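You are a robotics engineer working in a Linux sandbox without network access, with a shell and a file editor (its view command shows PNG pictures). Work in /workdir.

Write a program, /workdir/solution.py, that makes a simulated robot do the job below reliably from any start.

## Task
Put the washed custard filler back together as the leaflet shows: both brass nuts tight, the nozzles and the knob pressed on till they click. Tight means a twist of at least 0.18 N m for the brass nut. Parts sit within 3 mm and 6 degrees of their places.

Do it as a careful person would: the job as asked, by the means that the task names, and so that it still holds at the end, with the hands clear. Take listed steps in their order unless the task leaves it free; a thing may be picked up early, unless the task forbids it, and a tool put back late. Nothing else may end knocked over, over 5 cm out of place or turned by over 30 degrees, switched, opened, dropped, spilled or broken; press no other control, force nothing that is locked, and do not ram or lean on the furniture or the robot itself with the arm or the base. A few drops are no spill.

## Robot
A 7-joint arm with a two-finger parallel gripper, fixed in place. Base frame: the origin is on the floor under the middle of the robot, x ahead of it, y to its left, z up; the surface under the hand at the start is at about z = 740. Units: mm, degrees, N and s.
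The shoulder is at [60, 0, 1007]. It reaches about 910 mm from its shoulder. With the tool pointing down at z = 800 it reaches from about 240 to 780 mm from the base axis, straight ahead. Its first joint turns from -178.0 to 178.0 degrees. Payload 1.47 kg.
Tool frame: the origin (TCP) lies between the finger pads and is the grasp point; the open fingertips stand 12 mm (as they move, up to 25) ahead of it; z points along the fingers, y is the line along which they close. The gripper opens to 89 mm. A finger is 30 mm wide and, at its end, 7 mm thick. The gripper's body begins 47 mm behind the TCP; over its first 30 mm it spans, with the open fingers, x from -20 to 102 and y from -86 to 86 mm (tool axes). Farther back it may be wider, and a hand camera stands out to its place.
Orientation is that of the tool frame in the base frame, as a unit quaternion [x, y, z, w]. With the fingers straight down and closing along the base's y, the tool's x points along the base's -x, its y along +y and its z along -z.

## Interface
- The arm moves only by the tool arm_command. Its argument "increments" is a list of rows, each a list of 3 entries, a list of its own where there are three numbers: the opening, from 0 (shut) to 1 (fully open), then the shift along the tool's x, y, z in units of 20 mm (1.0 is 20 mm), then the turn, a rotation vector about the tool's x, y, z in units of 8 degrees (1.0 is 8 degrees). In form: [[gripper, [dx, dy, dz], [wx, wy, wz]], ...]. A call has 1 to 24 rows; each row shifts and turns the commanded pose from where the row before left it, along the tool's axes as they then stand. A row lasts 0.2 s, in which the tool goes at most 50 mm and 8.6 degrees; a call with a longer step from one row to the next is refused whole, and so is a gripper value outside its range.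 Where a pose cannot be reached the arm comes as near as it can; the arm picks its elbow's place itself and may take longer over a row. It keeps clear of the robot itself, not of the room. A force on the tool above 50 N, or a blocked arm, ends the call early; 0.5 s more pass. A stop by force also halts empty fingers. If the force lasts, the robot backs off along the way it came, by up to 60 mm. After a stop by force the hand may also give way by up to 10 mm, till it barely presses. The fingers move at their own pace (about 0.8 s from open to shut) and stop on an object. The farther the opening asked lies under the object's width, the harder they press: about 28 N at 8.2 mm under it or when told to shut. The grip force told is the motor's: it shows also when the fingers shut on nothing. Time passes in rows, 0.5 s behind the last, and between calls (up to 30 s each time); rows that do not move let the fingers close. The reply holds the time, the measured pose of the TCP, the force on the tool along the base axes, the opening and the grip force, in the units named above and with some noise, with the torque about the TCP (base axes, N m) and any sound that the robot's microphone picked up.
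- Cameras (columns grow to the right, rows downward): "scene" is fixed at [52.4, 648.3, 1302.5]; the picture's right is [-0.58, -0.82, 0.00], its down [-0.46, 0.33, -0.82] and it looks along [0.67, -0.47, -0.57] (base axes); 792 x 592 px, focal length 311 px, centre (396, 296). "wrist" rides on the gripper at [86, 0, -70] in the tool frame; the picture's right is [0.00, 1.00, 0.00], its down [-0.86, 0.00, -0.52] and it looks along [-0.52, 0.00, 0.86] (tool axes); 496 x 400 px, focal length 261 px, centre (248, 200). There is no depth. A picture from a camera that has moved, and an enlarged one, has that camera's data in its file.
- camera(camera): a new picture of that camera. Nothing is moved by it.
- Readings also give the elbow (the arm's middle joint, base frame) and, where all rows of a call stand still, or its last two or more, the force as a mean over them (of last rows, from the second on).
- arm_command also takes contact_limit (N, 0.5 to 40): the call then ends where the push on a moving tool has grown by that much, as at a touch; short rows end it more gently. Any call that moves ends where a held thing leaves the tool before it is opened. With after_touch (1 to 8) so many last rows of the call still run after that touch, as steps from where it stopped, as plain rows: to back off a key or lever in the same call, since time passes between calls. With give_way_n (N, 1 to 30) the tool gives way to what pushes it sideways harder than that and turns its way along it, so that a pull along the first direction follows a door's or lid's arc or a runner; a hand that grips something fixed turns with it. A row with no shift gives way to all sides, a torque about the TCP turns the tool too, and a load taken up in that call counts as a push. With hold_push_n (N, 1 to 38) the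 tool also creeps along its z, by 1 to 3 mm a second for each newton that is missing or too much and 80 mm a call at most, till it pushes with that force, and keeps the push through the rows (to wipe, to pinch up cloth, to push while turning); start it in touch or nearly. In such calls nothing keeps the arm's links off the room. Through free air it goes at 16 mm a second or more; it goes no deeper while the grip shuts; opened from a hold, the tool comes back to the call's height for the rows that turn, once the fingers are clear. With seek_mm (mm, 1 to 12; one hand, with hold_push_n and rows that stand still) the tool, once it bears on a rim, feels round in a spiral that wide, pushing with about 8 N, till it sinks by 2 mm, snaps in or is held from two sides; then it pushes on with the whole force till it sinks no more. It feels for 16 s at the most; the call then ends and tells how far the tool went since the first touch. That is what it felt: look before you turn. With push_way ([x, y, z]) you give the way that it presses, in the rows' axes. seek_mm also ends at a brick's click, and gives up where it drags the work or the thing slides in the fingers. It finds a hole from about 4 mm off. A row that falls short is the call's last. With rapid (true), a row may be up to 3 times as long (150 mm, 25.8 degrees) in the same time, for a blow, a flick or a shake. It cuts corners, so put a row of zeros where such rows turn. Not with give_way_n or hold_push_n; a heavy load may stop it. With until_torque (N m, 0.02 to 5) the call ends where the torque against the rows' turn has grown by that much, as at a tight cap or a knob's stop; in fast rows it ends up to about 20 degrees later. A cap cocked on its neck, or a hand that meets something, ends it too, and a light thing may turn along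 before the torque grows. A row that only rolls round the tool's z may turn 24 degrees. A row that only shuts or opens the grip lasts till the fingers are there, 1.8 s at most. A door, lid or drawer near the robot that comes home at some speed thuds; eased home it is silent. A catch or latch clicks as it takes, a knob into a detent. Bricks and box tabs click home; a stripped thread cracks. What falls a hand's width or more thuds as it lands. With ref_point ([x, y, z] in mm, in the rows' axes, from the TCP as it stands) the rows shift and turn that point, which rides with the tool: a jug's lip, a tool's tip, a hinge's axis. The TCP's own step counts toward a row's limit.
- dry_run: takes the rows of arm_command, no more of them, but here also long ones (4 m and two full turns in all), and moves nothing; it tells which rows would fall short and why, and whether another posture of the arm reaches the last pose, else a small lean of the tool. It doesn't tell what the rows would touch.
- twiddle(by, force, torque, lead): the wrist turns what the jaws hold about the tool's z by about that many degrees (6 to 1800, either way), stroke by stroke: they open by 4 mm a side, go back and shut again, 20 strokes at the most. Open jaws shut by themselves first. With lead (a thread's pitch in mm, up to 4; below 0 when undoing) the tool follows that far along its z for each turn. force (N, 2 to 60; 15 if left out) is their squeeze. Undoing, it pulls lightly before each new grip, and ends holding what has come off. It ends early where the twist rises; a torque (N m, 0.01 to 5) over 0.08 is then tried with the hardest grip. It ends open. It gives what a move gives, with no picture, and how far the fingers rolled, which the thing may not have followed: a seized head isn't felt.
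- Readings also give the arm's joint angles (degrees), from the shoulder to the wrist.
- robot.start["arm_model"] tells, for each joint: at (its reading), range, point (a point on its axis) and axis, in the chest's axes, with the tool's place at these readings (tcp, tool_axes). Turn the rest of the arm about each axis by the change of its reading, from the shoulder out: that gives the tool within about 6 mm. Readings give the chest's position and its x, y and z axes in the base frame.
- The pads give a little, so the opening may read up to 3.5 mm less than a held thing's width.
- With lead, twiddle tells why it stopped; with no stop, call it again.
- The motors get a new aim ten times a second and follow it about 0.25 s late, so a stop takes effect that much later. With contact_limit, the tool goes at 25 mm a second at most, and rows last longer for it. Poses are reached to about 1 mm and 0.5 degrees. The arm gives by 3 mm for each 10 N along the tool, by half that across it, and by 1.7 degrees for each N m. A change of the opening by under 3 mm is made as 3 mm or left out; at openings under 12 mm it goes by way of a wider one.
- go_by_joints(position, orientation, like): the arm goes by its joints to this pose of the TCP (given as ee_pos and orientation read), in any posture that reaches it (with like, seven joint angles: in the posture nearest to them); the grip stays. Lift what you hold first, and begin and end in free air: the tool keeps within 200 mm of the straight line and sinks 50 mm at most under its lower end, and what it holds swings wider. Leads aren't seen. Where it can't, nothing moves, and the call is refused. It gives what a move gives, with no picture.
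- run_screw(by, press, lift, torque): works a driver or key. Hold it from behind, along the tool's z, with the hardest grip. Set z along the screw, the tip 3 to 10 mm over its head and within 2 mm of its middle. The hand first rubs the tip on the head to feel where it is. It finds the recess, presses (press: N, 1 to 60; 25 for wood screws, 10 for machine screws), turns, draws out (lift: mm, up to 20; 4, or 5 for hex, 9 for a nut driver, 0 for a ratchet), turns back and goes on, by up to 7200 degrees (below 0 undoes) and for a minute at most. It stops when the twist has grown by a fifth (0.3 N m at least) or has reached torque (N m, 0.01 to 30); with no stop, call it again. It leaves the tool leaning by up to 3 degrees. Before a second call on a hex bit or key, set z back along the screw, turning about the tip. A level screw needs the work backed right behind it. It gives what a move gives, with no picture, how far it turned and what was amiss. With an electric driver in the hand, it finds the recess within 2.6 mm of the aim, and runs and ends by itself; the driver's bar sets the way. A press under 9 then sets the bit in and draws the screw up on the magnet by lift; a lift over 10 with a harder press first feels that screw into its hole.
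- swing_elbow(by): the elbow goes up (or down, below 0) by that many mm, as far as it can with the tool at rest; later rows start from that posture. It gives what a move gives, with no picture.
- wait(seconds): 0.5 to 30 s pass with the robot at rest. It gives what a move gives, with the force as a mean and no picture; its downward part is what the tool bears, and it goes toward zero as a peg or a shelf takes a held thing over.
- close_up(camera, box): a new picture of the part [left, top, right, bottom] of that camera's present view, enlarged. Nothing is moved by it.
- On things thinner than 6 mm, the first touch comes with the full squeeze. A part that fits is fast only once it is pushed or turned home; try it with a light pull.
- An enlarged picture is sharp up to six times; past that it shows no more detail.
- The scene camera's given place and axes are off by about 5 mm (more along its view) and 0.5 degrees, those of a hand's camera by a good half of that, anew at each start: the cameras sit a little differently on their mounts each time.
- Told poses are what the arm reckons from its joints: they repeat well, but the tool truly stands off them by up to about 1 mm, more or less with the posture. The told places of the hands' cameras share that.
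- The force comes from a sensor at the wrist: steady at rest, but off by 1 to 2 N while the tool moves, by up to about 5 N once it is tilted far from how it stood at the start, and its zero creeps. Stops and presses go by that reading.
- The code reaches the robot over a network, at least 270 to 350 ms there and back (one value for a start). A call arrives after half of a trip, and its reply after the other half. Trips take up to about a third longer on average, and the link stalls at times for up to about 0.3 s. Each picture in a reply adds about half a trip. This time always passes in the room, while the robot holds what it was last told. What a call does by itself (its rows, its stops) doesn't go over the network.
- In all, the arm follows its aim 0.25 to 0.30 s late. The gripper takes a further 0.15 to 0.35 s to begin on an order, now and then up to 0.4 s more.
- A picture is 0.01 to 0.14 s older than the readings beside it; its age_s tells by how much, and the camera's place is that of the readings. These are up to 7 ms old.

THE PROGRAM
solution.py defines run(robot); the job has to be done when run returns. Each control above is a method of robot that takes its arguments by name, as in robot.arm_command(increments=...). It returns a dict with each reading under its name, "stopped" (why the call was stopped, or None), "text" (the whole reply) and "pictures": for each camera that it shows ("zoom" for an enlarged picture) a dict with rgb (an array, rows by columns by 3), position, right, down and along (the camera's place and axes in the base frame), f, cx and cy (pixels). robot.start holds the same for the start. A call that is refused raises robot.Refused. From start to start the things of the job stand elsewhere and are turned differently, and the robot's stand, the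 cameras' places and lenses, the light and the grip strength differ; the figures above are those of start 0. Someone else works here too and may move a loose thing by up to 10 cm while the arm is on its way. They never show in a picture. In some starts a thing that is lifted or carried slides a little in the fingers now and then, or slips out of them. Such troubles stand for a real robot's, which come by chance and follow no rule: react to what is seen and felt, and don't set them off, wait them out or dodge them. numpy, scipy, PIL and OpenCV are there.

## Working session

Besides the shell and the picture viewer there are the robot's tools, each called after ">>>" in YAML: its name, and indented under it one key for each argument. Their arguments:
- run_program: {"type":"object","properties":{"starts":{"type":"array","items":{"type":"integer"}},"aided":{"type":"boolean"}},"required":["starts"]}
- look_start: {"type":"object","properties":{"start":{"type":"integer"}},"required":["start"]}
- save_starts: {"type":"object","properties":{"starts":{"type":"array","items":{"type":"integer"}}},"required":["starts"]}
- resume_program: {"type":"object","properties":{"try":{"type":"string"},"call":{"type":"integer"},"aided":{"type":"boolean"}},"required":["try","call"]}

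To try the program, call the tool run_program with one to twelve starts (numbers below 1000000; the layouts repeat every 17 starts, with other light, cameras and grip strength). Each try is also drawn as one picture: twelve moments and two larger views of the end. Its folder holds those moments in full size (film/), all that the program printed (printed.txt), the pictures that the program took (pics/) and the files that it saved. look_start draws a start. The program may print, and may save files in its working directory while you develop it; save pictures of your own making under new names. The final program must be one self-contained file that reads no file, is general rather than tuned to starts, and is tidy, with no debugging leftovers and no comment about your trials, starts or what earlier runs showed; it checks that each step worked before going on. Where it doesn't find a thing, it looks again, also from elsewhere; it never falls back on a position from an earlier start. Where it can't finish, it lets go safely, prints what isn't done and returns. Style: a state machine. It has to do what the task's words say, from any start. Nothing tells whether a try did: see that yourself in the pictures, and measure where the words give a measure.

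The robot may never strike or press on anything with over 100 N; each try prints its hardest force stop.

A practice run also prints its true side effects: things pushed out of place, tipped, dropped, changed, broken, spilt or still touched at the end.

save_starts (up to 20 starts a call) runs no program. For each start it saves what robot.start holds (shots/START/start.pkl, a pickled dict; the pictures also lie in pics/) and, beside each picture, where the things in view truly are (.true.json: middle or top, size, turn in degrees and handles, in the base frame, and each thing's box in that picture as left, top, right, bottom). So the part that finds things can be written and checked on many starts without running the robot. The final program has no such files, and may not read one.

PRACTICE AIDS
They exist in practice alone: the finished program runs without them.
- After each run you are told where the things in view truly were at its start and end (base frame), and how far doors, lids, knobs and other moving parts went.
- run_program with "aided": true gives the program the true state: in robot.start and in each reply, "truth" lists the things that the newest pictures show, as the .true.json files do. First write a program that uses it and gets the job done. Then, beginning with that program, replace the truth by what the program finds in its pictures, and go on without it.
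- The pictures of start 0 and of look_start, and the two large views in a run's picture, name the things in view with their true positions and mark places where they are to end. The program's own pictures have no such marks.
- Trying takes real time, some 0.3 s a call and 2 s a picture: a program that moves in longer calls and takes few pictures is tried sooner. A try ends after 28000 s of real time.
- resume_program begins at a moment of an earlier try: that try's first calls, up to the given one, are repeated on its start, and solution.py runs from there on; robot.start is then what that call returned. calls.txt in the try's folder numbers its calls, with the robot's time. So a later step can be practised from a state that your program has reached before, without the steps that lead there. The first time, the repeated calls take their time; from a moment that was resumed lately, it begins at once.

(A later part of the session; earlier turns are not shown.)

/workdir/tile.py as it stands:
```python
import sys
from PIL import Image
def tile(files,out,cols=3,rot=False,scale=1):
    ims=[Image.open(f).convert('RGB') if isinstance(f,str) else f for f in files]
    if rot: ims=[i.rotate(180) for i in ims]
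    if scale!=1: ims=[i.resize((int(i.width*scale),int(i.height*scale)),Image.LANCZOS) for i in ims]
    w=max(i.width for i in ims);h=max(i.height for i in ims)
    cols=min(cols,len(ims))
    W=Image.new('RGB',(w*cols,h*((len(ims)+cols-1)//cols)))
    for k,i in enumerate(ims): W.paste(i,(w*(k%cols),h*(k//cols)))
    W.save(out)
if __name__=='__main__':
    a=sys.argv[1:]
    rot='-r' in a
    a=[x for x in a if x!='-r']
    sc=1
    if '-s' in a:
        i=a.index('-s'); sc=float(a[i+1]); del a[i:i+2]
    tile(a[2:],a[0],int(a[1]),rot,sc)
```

```bash
cd /workdir && cat src/60_world.py src/80_plan.py; cat lg.py
```

```text
# ---------------------------------------------------------------- what is known of the room

LYING = (8, 8, 0.25, 0.2, 0.2, 8)
LEANING = (8, 8, 6, 8, 8, 8)
SETTLED = (0.7, 0.7, 0.3, 0.1, 0.1, 0.3)
FIRM_HOLD = (1, 0.5, 0.3, 0.5, 0.7, 1)
LOOSE_HOLD = (3, 0.7, 3, 1, 5, 3)
PLATES = (WEAR_PLATE, GASKET, COVER)


class Thing:
    def __init__(self, kind, pose, score=0.0):
        self.kind, self.pose, self.score = kind, pose, score
        self.mounted = False

    @property
    def body(self):
        return self.kind.shape, self.pose

    @property
    def skin(self):
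        return carry(self.pose, self.kind.shape.skin)

    @property
    def middle(self):
        return carry(self.pose, self.kind.shape.middle)


def gap(body, others, enough=30.0):
    """The least distance between a body and some others, if it is less than `enough`."""
    shape, pose = body
    for other, other_pose in others:
        into_other = inverse(other_pose) @ pose
        for a, b, relative in ((shape, other, into_other), (other, shape, inverse(into_other))):
            middle = carry(relative, a.middle)
            if length(middle - np.clip(middle, b.low, b.high)) > a.radius + max(enough, 0):
                break
            points = carry(relative, a.skin)
            points = points[length(points - np.clip(points, b.low, b.high)) <= max(enough, 0)]
            if len(points):
                enough = min(enough, b.distance(points).min())
    return enough


def nearest_views(views, point, count=2):
    return sorted(views, key=lambda v: length(v.eye - point) + 500 * (not v.sees(point[None])[0]))[:count]


def face_spigots(views, pose):
    """The housing's pose or its half turn: whichever has the spigots where something stands out."""
    def contrast(pose):
        points = carry(pose, [[(x + dx, y, 14) for x in (-30, 30) for y in (-34, -37, -40)] for dx in (-12, 0, 12)])
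        tones = [sample(view.tone, view.project(points))[:, view.sees(points[1])] for view in views]
        return sum(np.minimum(length(t[1] - t[0]), length(t[1] - t[2])).sum() for t in tones)
    return max(pose, pose @ turn(z=180), key=contrast)


def sighting(views, kind, fit, score):
    """A thing found by a search and a fit. Steel mirrors the table, and is given a head start for that."""
    pose = face_spigots(views, fit.pose) if kind is HOUSING else fit.pose
    return Thing(kind, pose, score + fit.score + 0.25 * (kind.colour == "steel"))


def likeliest(things, least):
    return max((thing for thing in things if thing.score > least), key=lambda thing: thing.score, default=None)


def best_fit(*fits):
    """The first of the fits, unless a later one is clearly better."""
    best = fits[0]
    for fit in fits[1:]:
        best = fit if fit.score > best.score + 0.05 * (best is fits[0]) else best
    return best


class World:
    def __init__(self, views):
        pose = Mosaic(views, np.eye(4), (1100, 1100), 8).search(TABLE_TOP)[0][1]
        pose = pose if pose[:3, 1] @ pose[:3, 3] > 0 else pose @ turn(z=180)
        self.table = Fit(views, TABLE_TOP.shape, pose, (8, 8, 0.1, 0.01, 0.01, 1), reach=14).pose
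        hits = Mosaic(views, self.table, (500, 275)).search(LEAFLET, yaws=range(-6, 7))
        self.leaflet = LEAFLET_BOARD, hits[0][1]
        self.things, self.supports, self.floor = [], [], TABLE
        self.random = np.random.default_rng(0)

    def all(self, kind):
        return [thing for thing in self.things if thing.kind is kind]

    def add(self, thing):
        self.things += [thing] if thing else []

    def missing(self, kinds):
        return [kind for kind in kinds for _ in range(kind.count - len(self.all(kind)))]

    def bodies(self, *but):
        return [thing.body for thing in self.things if thing not in but]

    def obstacles(self, *but):
        return [self.leaflet, (WALL, self.table), *self.bodies(*but)]

    def tall(self):
        return [self.leaflet] + [t.body for t in self.things if t.kind in (BASE, HOPPER)]

    def move(self, thing, pose):
        """Set a thing's pose; what is mounted on the base goes along with it."""
        for rider in self.things:
            if rider.mounted and thing.kind is BASE:
                rider.pose = pose @ inverse(thing.pose) @ rider.pose
        thing.pose = pose

    def mosaic(self, views):
        return Mosaic(views, self.table, (560, 335), blockers=self.tall())

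    def spot(self, mosaic, kind):
        """The best match for a kind of thing where no known thing lies, if it is a good one."""
        taken = self.obstacles() + self.supports * (kind not in PLATES)
        border, reach = (86, 14) if kind is HOPPER else (45, 6)
        hits = mosaic.search(kind, self.floor + 12 * (kind in PLATES), taken, border)
        found = []
        for score, pose in hits:
            if score > hits[0][0] - 0.12 and gap((kind.shape, pose), taken) > -8:
                views = nearest_views(mosaic.views, carry(pose, kind.shape.middle))
                fit = Fit(views, kind.shape, pose, LEANING if kind in PLATES else LYING, reach, self.tall())
                found.append(sighting(views, kind, fit, score))
        return likeliest(found, 0.87)

    def settled(self, kind, pose, height, tilt):
        """The pose laid level on the table, if it is within this height and tilt of that."""
        level = shift(*carry(pose, kind.shape.middle)[:2], self.floor) @ kind.levelled(pose)
        near = bottom(kind.shape, pose) < self.floor + height and angle_between(level[2, :3], pose[2, :3]) < tilt
        return level if near or kind is BASE else pose

    def room(self, shape, others):
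        """Points at which the middle of a thing could come to rest: on the table or on other things."""
        axes = [np.arange(low, high, 5 + shape.radius / 10) for low, high in ((-500, 500), (-275, 275), (2, 290))]
        points = carry(self.table, np.stack(np.meshgrid(*axes), axis=-1).reshape(-1, 3))
        distance = points[:, 2] - self.floor
        for other, pose in others + self.supports:
            local = carry(inverse(pose), points)
            near = np.all((local > other.low - shape.radius) & (local < other.high + shape.radius), axis=1)
            distance[near] = np.minimum(distance[near], other.distance(local[near]))
        points = points[(distance > 0) & (distance < 8 + 0.75 * shape.radius)]
        return points[LEAFLET_BOARD.distance(carry(inverse(self.leaflet[1]), points)) > 0]

    def hunt(self, views, kind):
        """Matches for a kind of thing that may lie anywhere and anyhow; good ones score about 2 or more."""
        shape, found = kind.shape, []
        things = [thing for thing in self.things if kind is not BASE or not (thing.kind is BASE or thing.mounted)]
        others, firm = [t.body for t in things], [t.body for t in things if t.mounted or t.kind in (BASE, kind)]
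        swarm = Swarm(views, kind, self.floor, [self.leaflet, *others], self.random)
        for score, pose in swarm.search(self.room(shape, others)):
            pose = kind.face_up(pose)
            guesses = [(self.settled(kind, pose, 12, 100), LYING)] + [(pose, LEANING)] * (kind is not BASE)
            fits = [Fit(views, shape, guess, spread, 5, others) for guess, spread in guesses]
            fits = [fit for fit in fits if fit.score > 0.25
                    and min(bottom(shape, fit.pose) - self.floor, gap((shape, fit.pose), firm)) > -6]
            if fits:
                found.append(sighting(views, kind, likeliest(fits, 0), 2 * score))
        return found

    def comb(self, views, kind):
        return [thing for pair in zip(views, views[1:]) for thing in self.hunt(pair, kind)]

    def vacancies(self, thing):
        """Places on the table where a thing might be set down: where it is, and the roomiest ones near by."""
        x, y = np.meshgrid(np.arange(-440, 441, 20), np.arange(-220, 221, 20))
        places = carry(self.table, np.stack([x, y, 0 * x], axis=-1))[..., :2]
        bodies = self.obstacles(thing) + self.supports
        clutter = cKDTree(np.vstack([carry(pose, shape.skin)[:, :2] for shape, pose in bodies]))
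        outline = spaced(carry(thing.kind.levelled(thing.pose), thing.kind.shape.skin), 40)
        rooms = [clutter.query(places[..., None, :] + carry(turn(z=yaw), outline)[:, :2])[0].min(axis=-1)
                 for yaw in range(0, 360, 30)]
        merit = np.minimum(np.percentile(rooms, 80, axis=0), 45) - 0.03 * length(places - thing.middle[:2])
        merit -= 100 * (np.abs(length(places - SHOULDER[:2]) - 500) > 170)
        inward = unit((SHOULDER - thing.middle)[:2])
        near = [thing.middle[:2] + step * inward for step in (0, 40, 80)] * (bottom(*thing.body) < self.floor + 10)
        return [np.append(place, self.floor) for place in (*near, *places[peaks(merit, 6, 3)])]

# ---------------------------------------------------------------- planning

NO_PLAN = np.inf, None, None


def lowest(tool, opening, load=None):
    """The height of the lowest point of the hand and what it holds. The hand's body is given 6 mm more room."""
    bodies = fingers(tool, opening) + knuckles(tool, opening) + ([(load[0], tool @ load[1])] if load else [])
    return min(bottom(PALM, tool) - 6, *[carry(pose, shape.skin)[:, 2].min() for shape, pose in bodies])


def clearance(tool, opening, obstacles, enough=30.0, load=None):
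    """The room (mm) round the hand and what it holds."""
    depth = lowest(tool, opening, load) - TABLE
    room = enough if depth > 0 else min(depth, enough)
    for body in ((PALM, tool), (WRIST, shift(*wrist(tool)))):
        room = gap(body, obstacles, room + 6) - 6
    for body in fingers(tool, opening) + knuckles(tool, opening) + ([(load[0], tool @ load[1])] if load else []):
        room = gap(body, obstacles, room)
    return room


def awkwardness(tool):
    """What a tool pose costs the arm: by its stretch, its roll and its lean."""
    _, radius, _, lean_x, lean_y, roll = to_polar(tool)
    if stretch(tool) > LONGEST_STRETCH or radius < 200 or np.hypot(lean_x, lean_y) > 65:
        return np.inf
    return (max(0, stretch(tool) - 605) / 10 + (roll / 130) ** 2 + max(0, abs(roll) - 150) / 20
            + abs(lean_x) / 60 + max(0, lean_y) / 40)


def tightness(tools, opening, obstacles, least=0.8):
    """What the nearness of other things costs on a way in."""
    room = 10.0
    for tool in tools:
        room = clearance(tool, opening, obstacles, room)
        if room < least:
            return np.inf
    return 6 / max(room, 0.5) - 0.6


def raised(tool, height):
    return within_reach(shift(z=height) @ tool)


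def in_the_clear(tool, opening, obstacles, load=None):
    """The pose raised until there is ample room round the hand."""
    while tool[2, 3] < TABLE + 400 and clearance(tool, opening, obstacles, 50, load) < 50:
        tool = raised(tool, 20)
    return tool


def way_in(tool, kind):
    """The poses by which the hand comes to a grip on a kind of part: over it, just before it, and at it."""
    before = tool @ shift(z=-kind.stand_off)
    return [raised(before, 55), before, tool]


def cheapest(plans):
    return min(plans, key=lambda plan: plan[0], default=NO_PLAN)


def plan_put(world, thing, grip, goals, limit=np.inf):
    """The cheapest of the goals at which a thing in this grip can be let go, as (cost, grip, goal)."""
    for cost, goal in sorted(((awkwardness(goal @ grip.tool), goal) for goal in goals), key=lambda put: put[0]):
        if cost >= limit:
            break
        tool = goal @ grip.tool
        tools = [raised(tool, 2), raised(goal @ shift(z=30) @ grip.tool, 5), *way_in(tool, thing.kind)[:2]]
        squeeze = tightness(tools, grip.opening, world.obstacles(thing), grip.least_room)
        if squeeze < np.inf:
            return cost + squeeze / 4, grip, goal
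    return NO_PLAN


def usable_grips(world, thing, holds):
    """The grips by which a thing can be taken from where it lies, as (cost, grip) with the cheapest first."""
    picks, obstacles = [], world.obstacles(thing)
    for grip in holds:
        tool = thing.pose @ grip.tool
        cost = grip.cost + awkwardness(tool)
        if cost < np.inf:
            picks.append((cost + tightness(way_in(tool, thing.kind)[::-1], grip.opening, obstacles), grip))
    return sorted((pick for pick in picks if pick[0] < np.inf), key=lambda pick: pick[0])


def plan_transfer(world, thing, picks, goals):
    """The cheapest of the picks that serves to bring a thing to one of the goals, as (cost, grip, goal)."""
    best = NO_PLAN
    for cost, grip in picks:
        if cost < best[0]:
            more, _, goal = plan_put(world, thing, grip, goals, best[0] - cost)
            best = cheapest([best, (cost + more, grip, goal)])
    return best


def plan_direct(world, thing, picks, goals):
    return plan_transfer(world, thing, [(cost, grip) for cost, grip in picks if grip.carries], goals)


def plan_detour(world, thing, picks, goals):
    """A transfer to a place on the table from which the thing can go on to one of the goals, if any are given."""
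    kind, lying, plans = thing.kind, thing.pose, []
    level = kind.levelled(lying)
    for place in world.vacancies(thing):
        for yaw in range(0, 360, 30):
            thing.pose = shift(*place) @ turn(z=yaw) @ level
            if gap(thing.body, world.obstacles(thing) + world.supports) > 12:
                cost, grip, rest = plan_transfer(world, thing, picks, [thing.pose])
                if goals and cost < cheapest(plans)[0]:
                    handy = [hold for hold in kind.grips if stretch(thing.pose @ hold.tool) < LONGEST_STRETCH - 25]
                    cost += plan_direct(world, thing, usable_grips(world, thing, handy), goals)[0]
                plans.append((cost + length(rotvec(thing.pose @ inverse(lying))) / 300, grip, rest))
        thing.pose = lying
        if cheapest(plans)[0] < np.inf:
            return cheapest(plans)
    return NO_PLAN


def plan_righting(world, thing, picks):
    """A transfer that turns a tumbled thing as near to upright as the hand can, and ends just above the table."""
    kind, shape, options = thing.kind, thing.kind.shape, []
    tools = [turn(*lean) @ turn(x=180) for lean in lattice(60, 10)]
    ups = np.array([tool[2, :3] for tool in tools])
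    hand_depths = functools.cache(lambda opening: np.array([lowest(tool, opening) for tool in tools]))
    for cost, grip in picks:
        tilts = np.degrees(np.arccos(np.clip(ups @ grip.hold[:3, :3] @ kind.ups.T, -1, 1).max(axis=1)))
        falls = np.maximum((ups @ carry(grip.hold, shape.skin).T).min(axis=1) - hand_depths(grip.opening) + 4, 0)
        costs = cost + (tilts / 20) ** 2 + falls / 3
        best = costs.argmin()
        options.append((costs[best], grip, shift(z=falls[best]) @ grounded(shape, tools[best] @ grip.hold)))
    places, obstacles = world.vacancies(thing), world.obstacles(thing) + world.supports
    for cost, grip, pose in sorted(options, key=lambda option: option[0])[:12]:
        for place in places:
            rests = [shift(*place) @ turn(z=yaw) @ pose for yaw in range(0, 360, 30)]
            rests = [rest for rest in rests if gap((shape, rest), obstacles) > 20]
            rest = plan_put(world, thing, grip.shut(grip.hold), rests)[2]
            if rest is not None:
                return cost, grip, rest
    return NO_PLAN


def plan_pick(world, thing, goals, failed):
    """Plans for taking a thing up, as (cost, grip, where it goes): straight to a goal, by a detour, or to right it."""
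    picks = usable_grips(world, thing, [grip for grip in thing.kind.grips if grip not in failed])
    yield plan_direct(world, thing, picks, goals)
    yield plan_detour(world, thing, picks, goals)
    for cost, grip in usable_grips(world, thing, [grip for grip in thing.kind.pinches if grip not in failed]):
        if clearance(thing.pose @ grip.tool, grip.opening - 3, [thing.body]) > 0:
            picks.append((cost, grip))
    yield plan_righting(world, thing, picks)


def plan_route(arm, goal, obstacles, load=None):
    """Poses that take the hand up, round the robot's axis and down to a goal. A load is carried as low as it can be."""
    start, end = to_polar(arm.aim), to_polar(goal)
    start[5] = wrap(start[5] + arm.joints[6]) - arm.joints[6]
    stages = [start, np.append(start[:3] + 0.3 * (end - start)[:3], end[3:]), end] if load else [start, end]
    opening = max(arm.width, arm.opening)
    ends = [(tool, clearance(tool, opening, obstacles, 28, load)) for tool in (arm.pose, goal)]
    floor = min(TABLE + 25, *[lowest(tool, opening, load) for tool, _ in ends]) - 3

    def lack(tool, wanted):
        wanted = min(wanted, *[room - 3 + 0.25 * length((tool - at)[:3, 3]) for at, room in ends])
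        return max(wanted - clearance(tool, opening, obstacles, wanted, load), floor - lowest(tool, opening, load))

    def leg(a, b):
        return subdivide(lambda share: within_reach(from_polar(a + share * (b - a)))) if np.abs(a - b).max() > 0.1 else []

    def sunk(tool):
        while tool[2, 3] > min(start[2], end[2]) + 6 and lack(shift(z=-10) @ tool, 15) < 1:
            tool = shift(z=-10) @ tool
        return tool[2, 3]

    routes = []
    for rise, radius in ((0, 900), (25, 900), (50, 900), (90, 900), (40, 480), (140, 900), (130, 480), (260, 420)):
        vias = [np.array([p[0], min(p[1], radius), max(start[2], end[2]) + rise, *p[3:]]) for p in stages]
        up, *across, down = [leg(a, b) for a, b in zip([start, *vias], [*vias, end])]
        across = sum(across, [])
        worst = max([0] + [lack(tool, 25) for tool in up + across + down])
        routes.append((worst + len(routes), up, across, down))
        if cheapest(routes)[0] < len(routes):
            break
    _, up, across, down = cheapest(routes)
    if not load or len(across) < 2:
        return up + across + down
    heights = np.array([start[2], *map(sunk, across[:-1]), end[2]])
    heights = np.minimum(np.maximum.accumulate(heights), np.maximum.accumulate(heights[::-1])[::-1])
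    return stairs([shift(z=height - tool[2, 3]) @ tool for height, tool in zip(heights, [arm.aim, *across[:-1], goal])])


def stairs(tools):
    """Poses that join the given ones, climbing before going on and going on before coming down."""
    poses = []
    for a, b in zip(tools, tools[1:]):
        climb = b[2, 3] - a[2, 3]
        corners = [shift(z=climb - 10) @ a] if climb > 15 else [shift(z=-climb - 10) @ b] if climb < -15 else []
        for near, far in zip([a, *corners], [*corners, b]):
            poses += straight(near, far, 47)
    return poses

# lg.py run steps(comma/-range) [states regex] : print log sections
import sys,glob,re
d=sorted(glob.glob(f'/workdir/runs/{sys.argv[1]}*'))[0]
steps=set()
for x in sys.argv[2].split(','):
    a=list(map(int,x.split('-'))); steps|=set(range(a[0],a[-1]+1))
pat=sys.argv[3] if len(sys.argv)>3 else '.'
heads='-h' in sys.argv
on=False
for l in open(d+'/log.txt'):
    m=re.match(r'== (\w+) step (\d+)',l)
    if m: on=int(m[2]) in steps and re.match(pat,m[1])
    if on and (m or not heads):
        l=l.rstrip().replace('arm_command','A').replace("the force on the tool changed by as much as was asked; the commanded pose now lies on the row's line, as far along as the tool got",'touch').replace('hold-vs-nominal','H').replace("'contact_limit'",'cl').replace('stopped in row','row')
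        l=re.sub(r' (real|cpu) \d+| t[\d.]+| J7 \S+| ::$','',l); l=re.sub(r'\[ +','[',l); l=re.sub(r' +',' ',l).replace(', ',' ')
        print(l[:420])
```

```bash
cd /workdir && python3 lg.py 023_start33 6 | cut -c1-260 | head -80
```

```text
== choose step 6 pump gasket call 196
== approach step 6 pump gasket call 196
 #198 A[13] p[31.7 610.5 850.6] F[-0.1 0.4 0.0] T[-0.05 -0.03 -0.01] w71.7 g0.0
 fit GASKET v[199] score 0.77 n458 at [32.83 610.89 754.45] moved [0.14 -0.67 1.78] [0.83 -0.84 -0.01]
 fit GASKET v[199] score 0.77 n458 at [32.83 610.89 754.46] moved [0.14 -0.67 1.78] [0.85 -0.85 -0.01]
 #200 A[3] p[31.8 609.7 797.6] F[-0.5 0.0 0.2] T[-0.01 -0.07 0.0] w71.7 g0.0
== pick step 6 pump gasket call 200
 fit GASKET v[201] score 0.78 n456 at [32.95 610.81 754.46] moved [0.11 -0.08 0.01] [-0.07 0.02 0. ]
 fit GASKET v[201] score 0.78 n456 at [32.95 610.81 754.46] moved [0.11 -0.08 0.01] [-0.07 0.02 0. ]
 #202 A[7] {cl: 5} p[32.5 609.8 771.7] F[0.2 0.7 0.1] T[-0.1 0.03 -0.01] w71.7 g0.1
 #203 A[3] p[32.4 609.8 771.8] F[0.11 0.69 0.25] T[-0.09 0.0 -0.01] w57.9 g27.8
== lift step 6 pump gasket call 203 H [0.3 0. -0.13] [0. 0. 0.] to-seat [-375.9 -50.61 -95.71] [-0.63 0.07 -0.84]
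 #204 A[4] p[32.2 609.8 811.5] F[0.1 0.6 -0.4] T[-0.08 0.01 -0.01] w57.9 g27.8
 fit GASKET v[205] score 0.73 n413 at [31.79 610.04 794.2 ] moved [-0.12 0.46 0.03] [0.05 -0.19 -0.24]
 fit GASKET v[205] score 0.73 n414 at [31.79 610.03 794.2 ] moved [-0.12 0.46 0.03] [0.1 -0.23 -0.24]
== carry step 6 pump gasket call 205 H [0.75 0.19 -0.16] [-0.17 -0.1 0.24] to-seat [-376.18 -50.47 -55.97] [-0.48 -0.03 -1.03]
 #207 A[15] p[340.7 387.1 913.8] F[0.0 1.0 -0.4] T[-0.14 0.0 -0.01] w57.9 g28.2
== align step 6 pump gasket call 207 H [0.75 0.19 -0.16] [-0.17 -0.1 0.24] to-seat [0.95 -0.24 45.85] [0.1 -0.17 0.01]
 fit GASKET v[208] score 0.69 n414 at [339.85 387.68 896.81] moved [-0.16 0.06 0.41] [0.34 0.29 0.11]
 fit GASKET v[208] score 0.69 n415 at [339.81 387.72 896.92] moved [-0.21 0.09 0.52] [0.4 0.32 0.11]
 fit BASE v[209] score 0.53 n473 at [337.4 385.45 807.61] moved [0.24 -0.25 0.01] [-0.01 0.05 0.02]
 fit BASE v[209] score 0.54 n473 at [337.42 385.42 807.64] moved [0.26 -0.27 0.03] [-0.02 0.13 0.02]
 #210 A[3] {cl: 12} p[340.5 387.7 898.9] F[0.0 0.6 -0.4] T[-0.09 -0.01 0.0] w57.9 g27.5
== insert step 6 pump gasket call 210 H [0.77 0.11 -0.57] [-0.22 0.35 0.13] to-seat [-0.16 -0.16 31.35] [0.19 0.25 0.1 ]
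 #211 A[9] {cl: 6} p[341.2 388.4 870.4] F[-0.2 0.7 0.7] T[-0.08 -0.02 -0.02] w57.9 g28.0 :: row 9: touch
 #212 A[2] {cl: 6} p[341.2 388.3 870.4] F[-0.3 0.7 0.6] T[-0.1 -0.01 -0.01] w57.9 g28.2 :: row 2: touch
 #213 A[6] {'hold_push_n': 9 'push_way': [0.01 0.0 1.0] 'seek_mm': 2} p[341.5 388.1 870.2] F[-1.06 0.39 7.69] T[0.07 -0.05 -0.07] w57.9 g27.6 :: the tool went since the first touch: [0.2 -0.5 -0.1]
!! pump gasket insert: it does not go onto its seat
== recover step 6 pump gasket call 213 H [0.77 0.11 -0.57] [-0.22 0.35 0.13] to-seat [0.32 0.64 2.65] [0.33 0.18 0.25]
 #214 A[1] p[341.5 388.1 870.2] F[-2.54 3.06 6.88] T[0.06 -0.02 -0.07] w57.9 g28.4
 #215 A[2] {cl: 14} p[341.4 388.0 870.6] F[-0.2 5.2 -0.9] T[-0.08 -0.05 -0.16] w57.9 g28.2
== align step 6 pump gasket call 215 H [0.77 0.11 -0.57] [-0.22 0.35 0.13] to-seat [0.3 0.33 3.05] [-0.18 0.23 0.61]
 fit GASKET v[216] score 0.75 n375 at [340.75 388.04 853.73] moved [-0.15 0.14 -0.15] [0.1 0.19 -0.33]
 fit GASKET v[216] score 0.75 n375 at [340.76 388.04 853.71] moved [-0.15 0.14 -0.17] [0.08 0.2 -0.33]
 fit BASE v[217] score 0.59 n549 at [337.51 385.57 807.56] moved [0.11 0.12 -0.05] [-0.02 0.06 -0.02]
 fit BASE v[217] score 0.59 n548 at [337.5 385.56 807.61] moved [0.1 0.11 -0. ] [-0.05 0.11 -0.02]
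 #218 A[1] {cl: 12} p[341.1 387.7 871.0] F[0.1 5.6 -0.8] T[-0.11 0.02 -0.15] w57.9 g28.1
== insert step 6 pump gasket call 218 H [0.92 0.13 -0.42] [-0.17 0.56 0.46] to-seat [0.1 -0.12 3.36] [0.38 0.26 0.2 ]
 #219 A[2] {cl: 6} p[341.1 387.8 870.9] F[-0.8 3.3 0.9] T[-0.06 0.03 -0.08] w57.9 g28.6 :: row 2: touch
 #220 A[6] {'hold_push_n': 9 'push_way': [0.01 0.0 1.0] 'seek_mm': 3} p[341.1 387.8 870.0] F[-1.95 0.31 7.89] T[-0.09 -0.02 -0.02] w57.9 g27.8 :: the tool went since the first touch: [0.0 0.1 -0.4] | row 6: it sank and bears again or is held from two sides; th
!! pump gasket insert: it does not go onto its seat
== recover step 6 pump gasket call 220 H [0.92 0.13 -0.42] [-0.17 0.56 0.46] to-seat [0.06 0.49 2.37] [2.02 0.17 0.21]
 #221 A[1] p[341.1 387.8 870.0] F[0.25 0.11 1.36] T[-0.1 -0.06 -0.03] w57.9 g27.7
 #222 A[2] {cl: 14} p[341.1 388.1 875.0] F[-0.3 0.8 -0.3] T[-0.14 0.01 -0.03] w57.9 g27.9
== align step 6 pump gasket call 222 H [0.92 0.13 -0.42] [-0.17 0.56 0.46] to-seat [-0.15 0.74 7.37] [2.02 0.17 0.21]
 fit GASKET v[223] score 0.76 n378 at [340.95 388.79 857.84] moved [-0.12 0.03 -0.03] [0.06 0.05 0.03]
 fit GASKET v[223] score 0.76 n378 at [340.95 388.79 857.84] moved [-0.12 0.02 -0.03] [0.07 0.04 0.03]
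 fit BASE v[224] score 0.58 n547 at [337.71 385.6 807.62] moved [0.2 0.03 0.07] [-0.01 0.05 0.02]
 fit BASE v[224] score 0.59 n547 at [337.72 385.6 807.63] moved [0.21 0.03 0.07] [-0.02 0.08 0.02]
 #225 A[1] {cl: 12} p[341.5 388.3 874.8] F[-0.2 0.8 0.1] T[-0.1 -0.01 -0.01] w57.9 g27.6
== insert step 6 pump gasket call 225 H [1. 0.07 -0.4 ] [-0.18 0.63 0.43] to-seat [-0.07 0.16 7.06] [-0.19 -0.31 0.32]
 #226 A[3] {cl: 6} p[341.7 388.8 870.6] F[-0.5 0.5 0.8] T[-0.11 -0.03 -0.01] w57.9 g27.5 :: row 3: touch
 #227 A[2] {cl: 6} p[341.7 388.8 870.6] F[-0.5 0.4 0.8] T[-0.12 -0.05 0.0] w57.9 g28.4 :: row 2: touch
 #228 A[6] {'hold_push_n': 9 'push_way': [0.01 0.0 1.0] 'seek_mm': 4} p[340.8 387.6 870.3] F[-1.2 -0.92 7.5] T[-0.15 -0.02 0.0] w57.9 g28.0 :: the tool went since the first touch: [-0.8 -1.2 -0.1] | row 6: it sank and bears again or is held from two sides; the
!! pump gasket insert: it does not go onto its seat
== recover step 6 pump gasket call 228 H [1. 0.07 -0.4 ] [-0.18 0.63 0.43] to-seat [-0.2 -0.48 2.57] [0.92 0.01 0.07]
 #229 A[1] p[340.8 387.6 870.4] F[-0.1 1.61 0.54] T[-0.14 -0.03 0.0] w57.9 g27.6
 #230 A[2] {cl: 14} p[340.5 387.7 875.1] F[-0.3 0.9 -0.2] T[-0.07 -0.03 0.0] w57.9 g28.2
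== align step 6 pump gasket call 230 H [1. 0.07 -0.4 ] [-0.18 0.63 0.43] to-seat [-0.49 -0.59 7.37] [0.92 0.01 0.07]
 fit GASKET v[231] score 0.76 n378 at [340.25 387.86 858.26] moved [0.05 -0.02 0.02] [-0.06 0.08 0.02]
 fit GASKET v[231] score 0.76 n378 at [340.25 387.87 858.26] moved [0.05 -0.02 0.02] [-0.09 0.11 0.02]
 fit BASE v[232] score 0.58 n553 at [337.66 385.43 807.68] moved [-0.05 -0.17 0.06] [-0.02 0.02 0.01]
 fit BASE v[232] score 0.58 n554 at [337.65 385.42 807.7 ] moved [-0.05 -0.18 0.07] [-0.03 0.03 0. ]
 #233 A[1] {cl: 12} p[341.5 388.1 875.4] F[-0.8 1.2 -0.3] T[-0.08 -0.03 0.01] w57.9 g28.5
== insert step 6 pump gasket call 233 H [0.94 0.12 -0.41] [-0.07 0.65 0.41] to-seat [-0.01 0.32 7.63] [0.16 -0.13 0.08]
 #234 A[3] {cl: 6} p[341.2 387.9 870.5] F[-1.0 1.5 0.8] T[-0.14 -0.06 -0.01] w57.9 g27.8 :: row 3: touch
== release step 6 pump gasket call 234 H [0.94 0.12 -0.41] [-0.07 0.65 0.41] to-seat [-0.09 -0.06 2.73] [0.16 -0.13 -0.03]
 #235 A[3] p[341.3 387.6 870.4] F[-0.25 0.92 0.27] T[-0.09 0.0 0.01] w72.3 g0.1
 #236 A[4] p[341.4 387.8 950.3] F[-0.1 0.8 0.1] T[-0.12 -0.02 -0.01] w72.3 g0.1
== verify step 6 pump gasket call 236
 fit GASKET v[237] score 0.71 n422 at [340.43 388.11 850.92] moved [-0.39 -0.61 0.22] [-0.12 -0.07 0.1 ]
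 fit GASKET v[237] score 0.72 n422 at [340.42 388.16 851.06] moved [-0.4 -0.56 0.35] [-0.62 0.35 0.1 ]
== next_step step 6 pump gasket call 237
```

```bash
cd /workdir && cat build.py; ls dev; ls runs/023*
```

```text
import glob,sys
head='"""Puts the custard filler back together, in the order of its leaflet."""\n'
src=head+''.join(open(f).read() for f in sorted(glob.glob('/workdir/src/*.py')))
args=dict(a.split('=',1) for a in sys.argv[1:] if '=' in a)
if 'final' not in sys.argv:
    D={'live':True}
    if 'until' in args: D['until']=int(args['until'])
    if 'resume' in args:
        r,c=args['resume'].split(':'); D['resume']=sorted(glob.glob(f'/workdir/runs/{r}*/s/{c}*.pkl'))[0]; print(D['resume'])
    if 'noscrew' in sys.argv: D['noscrew']=True
    if 'code' in args: D['code']=open(args['code']).read()
    src+=f'\n\nDEV = {D!r}\n'+open('/workdir/dev/hook.py').read()
open('/workdir/solution.py','w').write(src)
compile(src,'solution.py','exec')
C0.pkl
arm0.py
data.py
drops.py
env.py
fill.py
fk.py
hook.py
hunt_new.py
lib0.py
meas.py
meas2.py
rect.py
src_012
src_015
src_018
src_020
t_fake.py
t_hunt2.py
t_hv.py
t_mc.py
t_plan.py
t_replay.py
t_right.py
t_right2.py
t_search.py
t_survey.py
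t_tight.py
w
runs/023_start33:
calls.txt
film
film.png
fits.pkl
log.txt
pics
printed.txt
s
solution.py
v

runs/023_start43:
calls.txt
film
film.png
fits.pkl
log.txt
pics
printed.txt
s
solution.py
v

runs/023_start46:
calls.txt
film
film.png
fits.pkl
log.txt
pics
printed.txt
s
solution.py
v

runs/023_start59:
calls.txt
film
film.png
fits.pkl
log.txt
pics
printed.txt
s
solution.py
v
```

```bash
cd /workdir && python3 lg.py 023_start59 8-9 'screw|recover' | cut -c1-330; python3 lg.py 023_start59 12 | cut -c1-230 | head -70
```

```text
== recover step 8 brass nut call 227
 #228 A[1] p[227.1 308.3 792.4] F[-0.13 -0.59 0.41] T[0.11 -0.01 -0.01] w38.8 g0.0
 #229 A[3] p[227.0 308.3 792.4] F[-0.14 -0.6 0.43] T[0.1 -0.03 -0.01] w38.8 g0.1
 #230 A[4] p[226.5 306.8 872.0] F[-0.5 -0.5 -0.1] T[0.05 -0.07 -0.02] w38.8 g0.1
== screw step 8 brass nut call 251 H [-0.63 0.16 -0.01] [0.05 -1.14 0.37] to-seat [-0.67 -0.24 7.14] [-0.11 -0.07 -0.22]
 #252 A[3] p[449.3 307.4 899.1] F[-0.47 -0.3 0.52] T[0.04 -0.03 -0.01] w39.6 g0.1
 #253 A[2] {cl: 8} p[452.9 309.1 896.5] F[-0.1 -1.0 0.0] T[0.13 -0.01 -0.01] w39.6 g0.0
 #254 twiddle[0] {'by': 1800 'force': 20 'torque': 0.3 'lead': 1.25} p[450.8 309.5 893.1] F[-0.3 -0.72 0.05] T[0.1 -0.05 -0.02] w38.4 g0.0 :: fingers rolled: 1090.0 | strokes: 7
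 #255 twiddle[0] {'by': 1800 'force': 20 'torque': 0.3 'lead': 1.25} p[451.7 309.8 889.8] F[-0.48 -0.72 0.39] T[0.11 -0.08 -0.01] w38.4 g0.1 :: fingers rolled: 900.0 | strokes: 6
 #256 twiddle[0] {'by': 1800 'force': 20 'torque': 0.3 'lead': 1.25} p[451.7 310.1 889.5] F[-0.6 -0.69 0.32] T[0.1 -0.07 -0.01] w38.8 g0.2 :: fingers rolled: 140.0 | strokes: 3 | stopped: it turns too hard or the strokes slip at about 0.27 N m
!! brass nut screw: it did not come tight
== recover step 8 brass nut call 256
 #257 A[1] p[451.7 310.1 889.5] F[-0.53 -0.72 0.31] T[0.11 -0.07 -0.02] w38.8 g0.0
 #258 A[3] p[451.7 310.1 889.5] F[-0.51 -0.72 0.3] T[0.1 -0.08 -0.01] w38.8 g0.0
 #259 A[4] p[452.0 310.0 969.7] F[-0.6 -0.6 -0.1] T[0.1 -0.07 -0.02] w38.8 g0.1
== screw step 8 brass nut call 276 H [-1.49 -0.06 0.46] [0.07 -0.23 -0.09] to-seat [0.93 0.59 -0.16] [0.15 0.26 -0.04]
 #277 A[3] p[453.5 310.9 889.8] F[-0.79 -0.8 0.03] T[0.12 -0.05 -0.02] w39.6 g0.0
 #278 A[1] {cl: 8} p[452.7 309.7 889.9] F[-0.3 -0.6 0.3] T[0.1 -0.05 -0.02] w39.6 g0.1
 #279 twiddle[0] {'by': 1800 'force': 20 'torque': 0.3 'lead': 1.25} p[452.3 310.3 889.9] F[0.01 -0.56 0.23] T[0.1 0.01 -0.01] w38.4 g0.1 :: fingers rolled: 11.0 | strokes: 2 | stopped: the twist at the wrist rose to the torque asked for
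== screw step 9 brass nut call 298 H [-0.72 -0.14 0.37] [0.07 0.77 -0.09] to-seat [0.05 0.84 6.75] [0.27 0.04 -0.02]
 #299 A[3] p[364.6 388.1 899.1] F[-0.54 -0.94 0.52] T[0.14 -0.04 -0.01] w38.8 g0.2
 #300 A[2] {cl: 8} p[362.6 382.6 896.6] F[-0.2 -0.7 0.2] T[0.12 -0.03 -0.02] w38.8 g0.0
 #301 twiddle[0] {'by': 1800 'force': 20 'torque': 0.3 'lead': 1.25} p[360.8 383.0 892.5] F[-0.05 -0.85 -0.08] T[0.12 -0.03 -0.02] w38.8 g0.0 :: fingers rolled: 1050.0 | strokes: 7
 #302 twiddle[0] {'by': 1800 'force': 20 'torque': 0.3 'lead': 1.25} p[361.2 382.4 888.3] F[0.04 -0.53 0.43] T[0.09 0.0 -0.02] w38.8 g0.0 :: fingers rolled: 900.0 | strokes: 6
 #303 twiddle[0] {'by': 1800 'force': 20 'torque': 0.3 'lead': 1.25} p[361.1 383.1 887.1] F[-0.2 -0.65 0.27] T[0.12 -0.01 -0.02] w39.6 g0.1 :: fingers rolled: 600.0 | strokes: 8
 #304 twiddle[0] {'by': 1800 'force': 20 'torque': 0.3 'lead': 1.25} p[361.1 383.5 887.0] F[0.08 -0.86 0.29] T[0.12 0.01 -0.02] w38.4 g0.0 :: fingers rolled: 1.0 | strokes: 2 | stopped: the twist at the wrist rose to the torque asked for
== choose step 12 hopper call 356
== approach step 12 hopper call 356
 #358 A[10] p[690.0 294.0 905.0] F[0.0 -0.5 0.3] T[0.06 0.0 -0.02] w46.0 g0.0
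 fit HOPPER v[359] score 0.66 n225 at [745.49 339.27 791.47] moved [-0.45 0.03 -0.07] [0.01 -0.02 0.08]
 fit HOPPER v[359] score 0.65 n227 at [745.46 339.28 791.38] moved [-0.49 0.04 -0.75] [-1.69 -0.63 0.08]
 fit HOPPER v[359] score 0.65 n227 at [745.46 339.28 791.38] moved [-0.49 0.04 -0.75] [-1.73 -0.65 0.08]
 #360 A[3] p[698.5 300.3 850.6] F[0.1 -0.4 0.0] T[0.06 0.02 -0.01] w46.0 g0.1
== pick step 12 hopper call 360
 fit HOPPER v[361] score 0.70 n213 at [745.49 339.36 791.38] moved [0. 0.09 -0.16] [-0.03 0.06 -0.12]
 fit HOPPER v[361] score 0.71 n214 at [745.39 339.36 791.29] moved [-0.1 0.09 -0.18] [-0.23 0.07 -0.13]
 fit HOPPER v[361] score 0.71 n214 at [745.39 339.36 791.29] moved [-0.1 0.09 -0.18] [-0.19 0.08 -0.13]
 #362 A[11] {cl: 5} p[694.5 311.9 806.8] F[-0.2 -0.2 0.8] T[0.01 -0.04 -0.03] w46.0 g0.2
 #363 A[3] p[694.3 312.1 806.7] F[-0.18 -0.37 0.51] T[0.04 -0.08 -0.06] w32.8 g27.6
== lift step 12 hopper call 363 H [-0.11 0. -0.07] [0. 0. 0.] to-seat [-20.5 -0.04 58.06] [0.26 90.17 -0.41]
 #364 A[1] p[694.1 311.9 812.4] F[0.1 -0.1 -1.1] T[0.0 0.05 -0.02] w32.8 g27.7
 fit HOPPER v[365] score 0.47 n114 at [746.59 341.36 797. ] moved [1.25 1.7 -0.12] [-0.39 0.88 1.18]
 fit HOPPER v[365] score 0.77 n165 at [744.88 339.96 794.92] moved [-0.45 0.3 -2.19] [-1.28 2.56 0.44]
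== carry step 12 hopper call 365 H [0.49 -0.23 -0.72] [-0.11 -2.88 0.31] to-seat [-20.6 6.82 58.21] [2.45 90.7 -2.73]
== set_down step 12 hopper call 365 H [0.49 -0.23 -0.72] [-0.11 -2.88 0.31] to-seat [-20.6 6.82 58.21] [2.45 90.7 -2.73]
 #367 A[16] p[680.9 373.1 812.1] F[-0.6 -0.3 -0.1] T[0.14 0.01 -0.02] w32.4 g27.3
 #368 A[2] {cl: 6} p[682.0 373.2 806.7] F[-0.1 -0.1 3.2] T[0.14 -0.13 0.03] w32.4 g27.7
 #369 A[3] p[681.8 372.9 806.8] F[-0.45 -0.9 0.88] T[0.12 -0.02 0.0] w46.0 g0.4
 #370 A[6] p[668.7 370.5 903.8] F[-0.3 -1.0 0.9] T[0.14 0.0 0.01] w46.0 g0.1
== choose step 12 hopper call 370
== approach step 12 hopper call 370
 #372 A[12] p[752.6 233.5 912.4] F[-1.5 0.9 0.7] T[-0.14 -0.1 -0.23] w26.8 g0.2
 fit HOPPER v[373] score 0.73 n586 at [710.79 322.7 792.54] moved [1.73 0.52 0.99] [-0.13 -0.07 0.86]
 fit HOPPER v[373] score 0.75 n586 at [710.87 322.5 792.81] moved [1.82 0.32 1.27] [-0.46 0.94 0.89]
 fit HOPPER v[373] score 0.74 n588 at [710.88 322.49 792.82] moved [1.83 0.31 1.28] [0.28 -0.61 0.88]
 #374 A[3] p[755.1 234.5 859.4] F[-1.0 0.8 0.9] T[-0.14 -0.06 -0.16] w26.8 g0.1
== pick step 12 hopper call 374
 fit HOPPER v[375] score 0.68 n503 at [710.88 322.54 792.3 ] moved [0.09 -0.16 0.76] [-0.14 -0.07 -0.11]
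 fit HOPPER v[375] score 0.68 n502 at [710.88 322.44 792.45] moved [0.1 -0.26 -0.09] [0.31 -0.39 -0.06]
 fit HOPPER v[375] score 0.68 n506 at [710.86 322.43 792.45] moved [0.08 -0.27 -0.08] [1.82 -3.49 -0.02]
 #376 A[11] {cl: 5} p[760.5 275.3 836.6] F[-1.2 0.7 0.9] T[-0.15 -0.07 -0.18] w26.8 g0.0
 #377 A[3] p[760.5 275.1 836.1] F[-1.56 0.85 0.67] T[-0.16 -0.12 -0.2] w7.6 g27.8
== lift step 12 hopper call 377 H [-0.73 0. -0.92] [0. 0. 0.] to-seat [-0.25 -279.73 -69.16] [77.06 -54.98 -54.94]
 #378 A[4] p[760.3 274.2 875.6] F[-1.5 0.5 -2.3] T[-0.16 -0.25 -0.23] w7.2 g27.7
 fit HOPPER v[379] score 0.12 n410 at [711.45 322.9 832.25] moved [0.48 0.03 0.11] [0.16 0.52 -0.51]
 fit HOPPER v[379] score 0.29 n480 at [713.59 320.04 831.65] moved [2.63 -2.83 -0.49] [-4.12 -2.17 -4.36]
 fit HOPPER v[379 380] score 0.36 n1012 at [717.82 316.01 827.63] moved [1. -1.38 -1.6 ] [-2.12 -3.89 0.76]
 fit HOPPER v[379 380] score 0.32 n948 at [719.4 317.83 825.11] moved [-2.11 -0.86 0.67] [0.54 -3.1 4.52]
 fit HOPPER v[379 380] score 0.35 n975 at [718.35 317.53 825.98] moved [-2.37 -0.72 0.64] [0.04 -3.38 3.6 ]
!! hopper lift: it does not sit in the fingers as it should
== recover step 12 hopper call 380 H [-0.73 0. -0.92] [0. 0. 0.] to-seat [0.03 -280.13 -28.07] [77.06 -54.93 -54.89]
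 #381 A[1] p[760.7 274.5 876.5] F[-1.29 0.71 -2.18] T[-0.18 -0.22 -0.19] w7.2 g27.8
 #382 A[1] p[760.7 274.6 896.0] F[-1.2 0.7 -1.5] T[-0.24 -0.22 -0.17] w7.2 g27.6
 fit HOPPER v[383] score 0.13 n411 at [711.89 322.89 852.49] moved [0.62 0.03 0.05] [-0.02 0.25 -0.4 ]
 fit HOPPER v[383] score 0.26 n468 at [713.7 320.33 852.61] moved [2.43 -2.53 0.18] [-3.67 -1.46 -4.27]
 fit HOPPER v[383 384] score 0.35 n998 at [716.03 321.25 848.47] moved [1.1 -4.66 0.68] [-0.6 -0.38 0.64]
 fit HOPPER v[383 384] score 0.23 n875 at [713.55 323.16 850.63] moved [2.1 -4.14 0.3 ] [-1. -1.68 -1.1 ]
 fit HOPPER v[383 384] score 0.35 n995 at [718.36 318.31 845.61] moved [-2.02 -1.23 -0.04] [0.09 -3.68 3.62]
!! hopper recover: it does not sit in the fingers as it should
== recover step 12 hopper call 384 H [-0.73 0. -0.92] [0. 0. 0.] to-seat [-0. -280.18 -8.78] [77.07 -54.93 -54.92]
 #385 A[1] p[760.8 274.3 895.8] F[-1.4 0.78 -2.01] T[-0.19 -0.23 -0.22] w7.2 g28.0
 #386 A[1] p[760.2 275.1 915.8] F[-1.5 1.1 -1.8] T[-0.25 -0.22 -0.24] w7.2 g28.0
 fit HOPPER v[387] score 0.12 n410 at [711.72 323.37 872.56] moved [0.58 -0.06 -0.07] [-0.01 0.35 -0.56]
 fit HOPPER v[387] score 0.29 n464 at [714.73 321.02 870.81] moved [3.58 -2.41 -1.82] [-5.13 -3.54 -5.34]
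 fit HOPPER v[387 388] score 0.38 n1018 at [717.58 318.61 867.58] moved [0.48 -0.26 -1.65] [-1.63 -3.49 0.47]
 fit HOPPER v[387 388] score 0.37 n998 at [717.14 320.32 867.49] moved [-0.37 -3.03 0.58] [-0.16 -1.14 1.95]
 fit HOPPER v[387 388] score 0.33 n961 at [719.36 317.8 865. ] moved [-2.88 0.62 -0.32] [0.76 -5.05 5.21]
!! hopper recover: it does not sit in the fingers as it should
== recover step 12 hopper call 388 H [-0.73 0. -0.92] [0. 0. 0.] to-seat [0.66 -280.17 11.42] [77.06 -54.94 -54.91]
 #389 A[1] p[760.4 274.9 915.8] F[-1.34 0.93 -1.84] T[-0.24 -0.23 -0.22] w7.2 g27.9
 #390 A[1] p[759.9 274.3 936.0] F[-1.2 0.9 -2.2] T[-0.21 -0.22 -0.2] w7.2 g27.9
 fit HOPPER v[391] score 0.12 n409 at [711.18 322.95 892.85] moved [0.56 0.02 0.04] [0.11 0.43 -0.48]
 fit HOPPER v[391] score 0.30 n464 at [713.31 320.63 892.04] moved [2.69 -2.29 -0.77] [-4.48 -2.08 -4.55]
 fit HOPPER v[391 392] score 0.38 n1004 at [717.67 318.68 886.2 ] moved [-2.06 -0.95 0.18] [0.19 -3.66 3.64]
 fit HOPPER v[391 392] score 0.38 n1011 at [717.08 318.2 887.57] moved [0.49 -0.17 -1.84] [-2.11 -3.22 0.35]
 fit HOPPER v[391 392] score 0.28 n918 at [713.59 322.51 890.62] moved [2.79 -4.87 -0.09] [-2.02 -1.41 -1.54]
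```

```bash
cd /workdir && python3 lg.py 023_start59 12 | cut -c1-200 | sed -n 71,130p; python3 show.py 023_start59 375 379 380 -s 0.9
```

```text
== carry step 12 hopper call 392 H [-7.33 -0.5 -6.94] [-0.28 12.61 -3.22] to-seat [-4.23 -293.24 15.8 ] [64.07 -55.17 -62.17]
 #394 A[24] p[366.0 370.4 1017.8] F[-0.5 -0.3 -1.6] T[0.07 0.08 -0.04] w7.2 g27.7
== align step 12 hopper call 394 H [-7.33 -0.5 -6.94] [-0.28 12.61 -3.22] to-seat [-0.93 1.05 33.53] [0.13 -0.11 0.37]
 fit HOPPER v[395] score 0.30 n508 at [406.6 344.51 954.97] moved [-0.73 -0.58 -0.65] [-0.15 0.56 -0.3 ]
 fit HOPPER v[395] score 0.40 n495 at [404.94 343.7 948.5 ] moved [-2.4 -1.38 -7.12] [-0.97 -0.35 3.55]
 fit HOPPER v[395 396] score 0.72 n822 at [401.03 338.56 949.19] moved [-0.09 0.24 0.92] [1.34 -0.44 -0.55]
 fit HOPPER v[395 396] score 0.72 n822 at [401.03 338.56 949.19] moved [-0.24 0.14 -0.12] [-0.57 1.2 -0.45]
 fit HOPPER v[395 396] score 0.43 n881 at [402.4 340.7 948.21] moved [-1.8 -1.2 -0.08] [-1.96 2.75 1.17]
 fit BASE v[397] score 0.72 n108 at [409.69 349.47 808.95] moved [0.04 0.01 0.07] [-0. -0.04 -0.12]
 fit BASE v[397] score 0.63 n91 at [408.72 348.84 808.87] moved [-0.92 -0.62 -0. ] [0.02 -0.01 -0.56]
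 fit COVER v[398] score 0.78 n84 at [408.08 346.86 865.89] moved [1.22 1.05 -0. ] [0.01 -0.01 -0.17]
 fit COVER v[398] score 0.80 n83 at [408.13 346.86 865.91] moved [1.26 1.05 0.01] [0.04 -0.03 -0.16]
!! hopper align: it has shifted
== recover step 12 hopper call 398 H [-8.96 -0.27 -2.93] [0.16 4.31 -2.53] to-seat [-12.89 15.07 27.89] [6.57 5.05 0.44]
 #399 A[1] p[366.2 370.4 1018.1] F[-0.56 -0.28 -1.64] T[0.06 0.07 -0.05] w7.2 g27.5
 #400 A[1] p[366.8 370.6 1038.8] F[-0.5 0.2 -1.7] T[0.03 0.07 -0.07] w7.2 g27.7
== set_down step 12 hopper call 400 H [-8.96 -0.27 -2.93] [0.16 4.31 -2.53] to-seat [-12.93 15.14 48.66] [6.5 5.09 0.43]
 #402 A[11] p[171.9 405.0 907.3] F[-0.8 0.3 -2.0] T[-0.08 0.06 -0.09] w7.2 g27.5
 #403 A[11] {cl: 6} p[171.3 404.4 867.9] F[-1.3 -1.9 0.1] T[0.01 0.03 -0.08] w7.2 g28.2 :: row 11: touch
 #404 A[3] p[173.1 404.7 867.8] F[-0.63 0.22 0.15] T[-0.09 -0.06 -0.08] w26.4 g0.1
 #405 A[6] p[168.6 377.2 959.9] F[-0.8 0.0 0.6] T[-0.04 -0.09 -0.1] w26.4 g0.1
== choose step 12 hopper call 405
== approach step 12 hopper call 405
 #407 A[8] p[267.4 385.3 961.9] F[-0.5 -0.9 0.6] T[0.14 -0.09 -0.02] w26.4 g0.0
 fit HOPPER v[408] score 0.75 n578 at [221.17 403.25 799.98] moved [0.04 -1.23 0.42] [-0.07 -0.03 2.07]
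 fit HOPPER v[408] score 0.76 n573 at [221.28 403.3 800.18] moved [0.15 -1.18 0.62] [-0.08 -0.08 0.09]
 fit HOPPER v[408] score 0.75 n571 at [221.27 403.31 800.18] moved [0.14 -1.17 0.62] [-0.09 -0.08 -0.19]
 #409 A[3] p[267.2 386.4 906.5] F[0.0 -0.8 1.0] T[0.12 -0.02 -0.02] w26.4 g0.1
== pick step 12 hopper call 409
 fit HOPPER v[410] score 0.76 n512 at [221.03 403.46 800.18] moved [-0.15 0.21 0.62] [-0.07 -0. -0.15]
 fit HOPPER v[410] score 0.76 n510 at [221.12 403.48 800.32] moved [-0.06 0.23 0.34] [-0.01 -0.02 -0.31]
 fit HOPPER v[410] score 0.76 n511 at [221.12 403.48 800.32] moved [-0.06 0.23 0.34] [-0.01 -0.02 -0.24]
 #411 A[11] {cl: 5} p[267.6 385.8 860.7] F[-0.2 -0.6 0.7] T[0.11 -0.03 -0.01] w26.4 g0.0
 #412 A[3] p[267.5 385.8 860.9] F[-0.32 -0.65 0.88] T[0.14 0.01 -0.01] w5.6 g26.8
== lift step 12 hopper call 412 H [-0.46 0. -0.26] [0. 0. 0.] to-seat [76.11 178.81 -122.17] [-0. 0.05 32.27]
 #413 A[4] p[267.0 386.0 900.7] F[-0.4 -0.9 -2.2] T[0.08 -0.18 -0.02] w5.6 g27.7
 fit HOPPER v[414] score 0.86 n340 at [221.79 403.19 839.9 ] moved [0.01 0.16 -0.38] [0.09 -0.44 0.04]
 fit HOPPER v[414] score 0.86 n339 at [221.75 403.18 839.84] moved [-0.03 0.15 -0.43] [0.09 -0.43 0.13]
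== carry step 12 hopper call 414 H [-0.53 -0.46 -0.2 ] [-0.38 0.24 -0.03] to-seat [76.01 178.35 -82.58] [-0.54 0.37 32.38]
 #416 A[11] p[438.7 308.2 1016.4] F[-0.3 -0.8 -1.9] T[0.02 -0.14 -0.01] w5.6 g27.1
== align step 12 hopper call 416 H [-0.53 -0.46 -0.2 ] [-0.38 0.24 -0.03] to-seat [-0.25 -0.47 33.62] [0.06 0.29 0.07]
 fit HOPPER v[417] score 0.86 n340 at [409.49 346.79 955.48] moved [0.12 -0.07 -0.11] [-0.06 -0.13 -0.07]
 fit HOPPER v[417] score 0.86 n340 at [409.48 346.8 955.47] moved [0.12 -0.06 -0.12] [-0.05 -0.13 -0.41]
 fit BASE v[418] score 0.62 n404 at [409.36 349.45 808.5 ] moved [-0.29 -0.01 -0.38] [-0. 0.01 -0.03]
 fit BASE v[418] score 0.62 n406 at [409.37 349.45 808.59] moved [-0.27 -0.01 -0.29] [0.01 0.06 -0.04]
 fit COVER v[419] score 0.88 n117 at [407.46 346.86 865.44] moved [-0.35 0.01 -0.07] [0.01 0.01 0.08]
 fit COVER v[419] score 0.88 n116 at [407.44 346.84 865.46] moved [-0.37 -0.01 -0.05] [0.03 0.02 0.12]
 #420 A[3] {cl: 12} p[438.2 308.2 1002.1] F[0.0 -0.7 -2.3] T[0.0 -0.09 0.0] w5.6 g27.3
== insert step 12 hopper call 420 H [-0.61 -0.46 -0.2 ] [-0.5 0.31 0.04] to-seat [0.84 -1.02 20.07] [-0.19 -0.24 0.05]
 #421 A[6] {cl: 6} p[437.8 308.4 982.7] F[-0.4 -1.9 2.4] T[0.03 -0.01 0.03] w5.6 g26.7
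== release step 12 hopper call 421 H [-0.61 -0.46 -0.2 ] [-0.5 0.31 0.04] to-seat [1.28 -0.44 0.8 ] [-0.05 -0.33 0.05]
 #422 A[3] p[437.5 308.4 982.7] F[-0.08 -0.9 0.4] T[0.14 -0.02 -0.01] w26.8 g0.0
 #423 A[6] p[437.9 308.3 1082.4] F[-0.2 -0.7 0.9] T[0.12 -0.03 -0.01] w26.8 g0.1
== verify step 12 hopper call 423
 fit HOPPER v[424] score 0.78 n577 at [407.7 347.67 921.73] moved [0.02 0.73 0.29] [-0.02 -0.17 -0.59]
 fit HOPPER v[424] score 0.78 n576 at [407.8 347.67 921.9 ] moved [0.12 0.74 0.46] [-0.02 -0.22 -0.97]
== next_step step 12 hopper call 424
```

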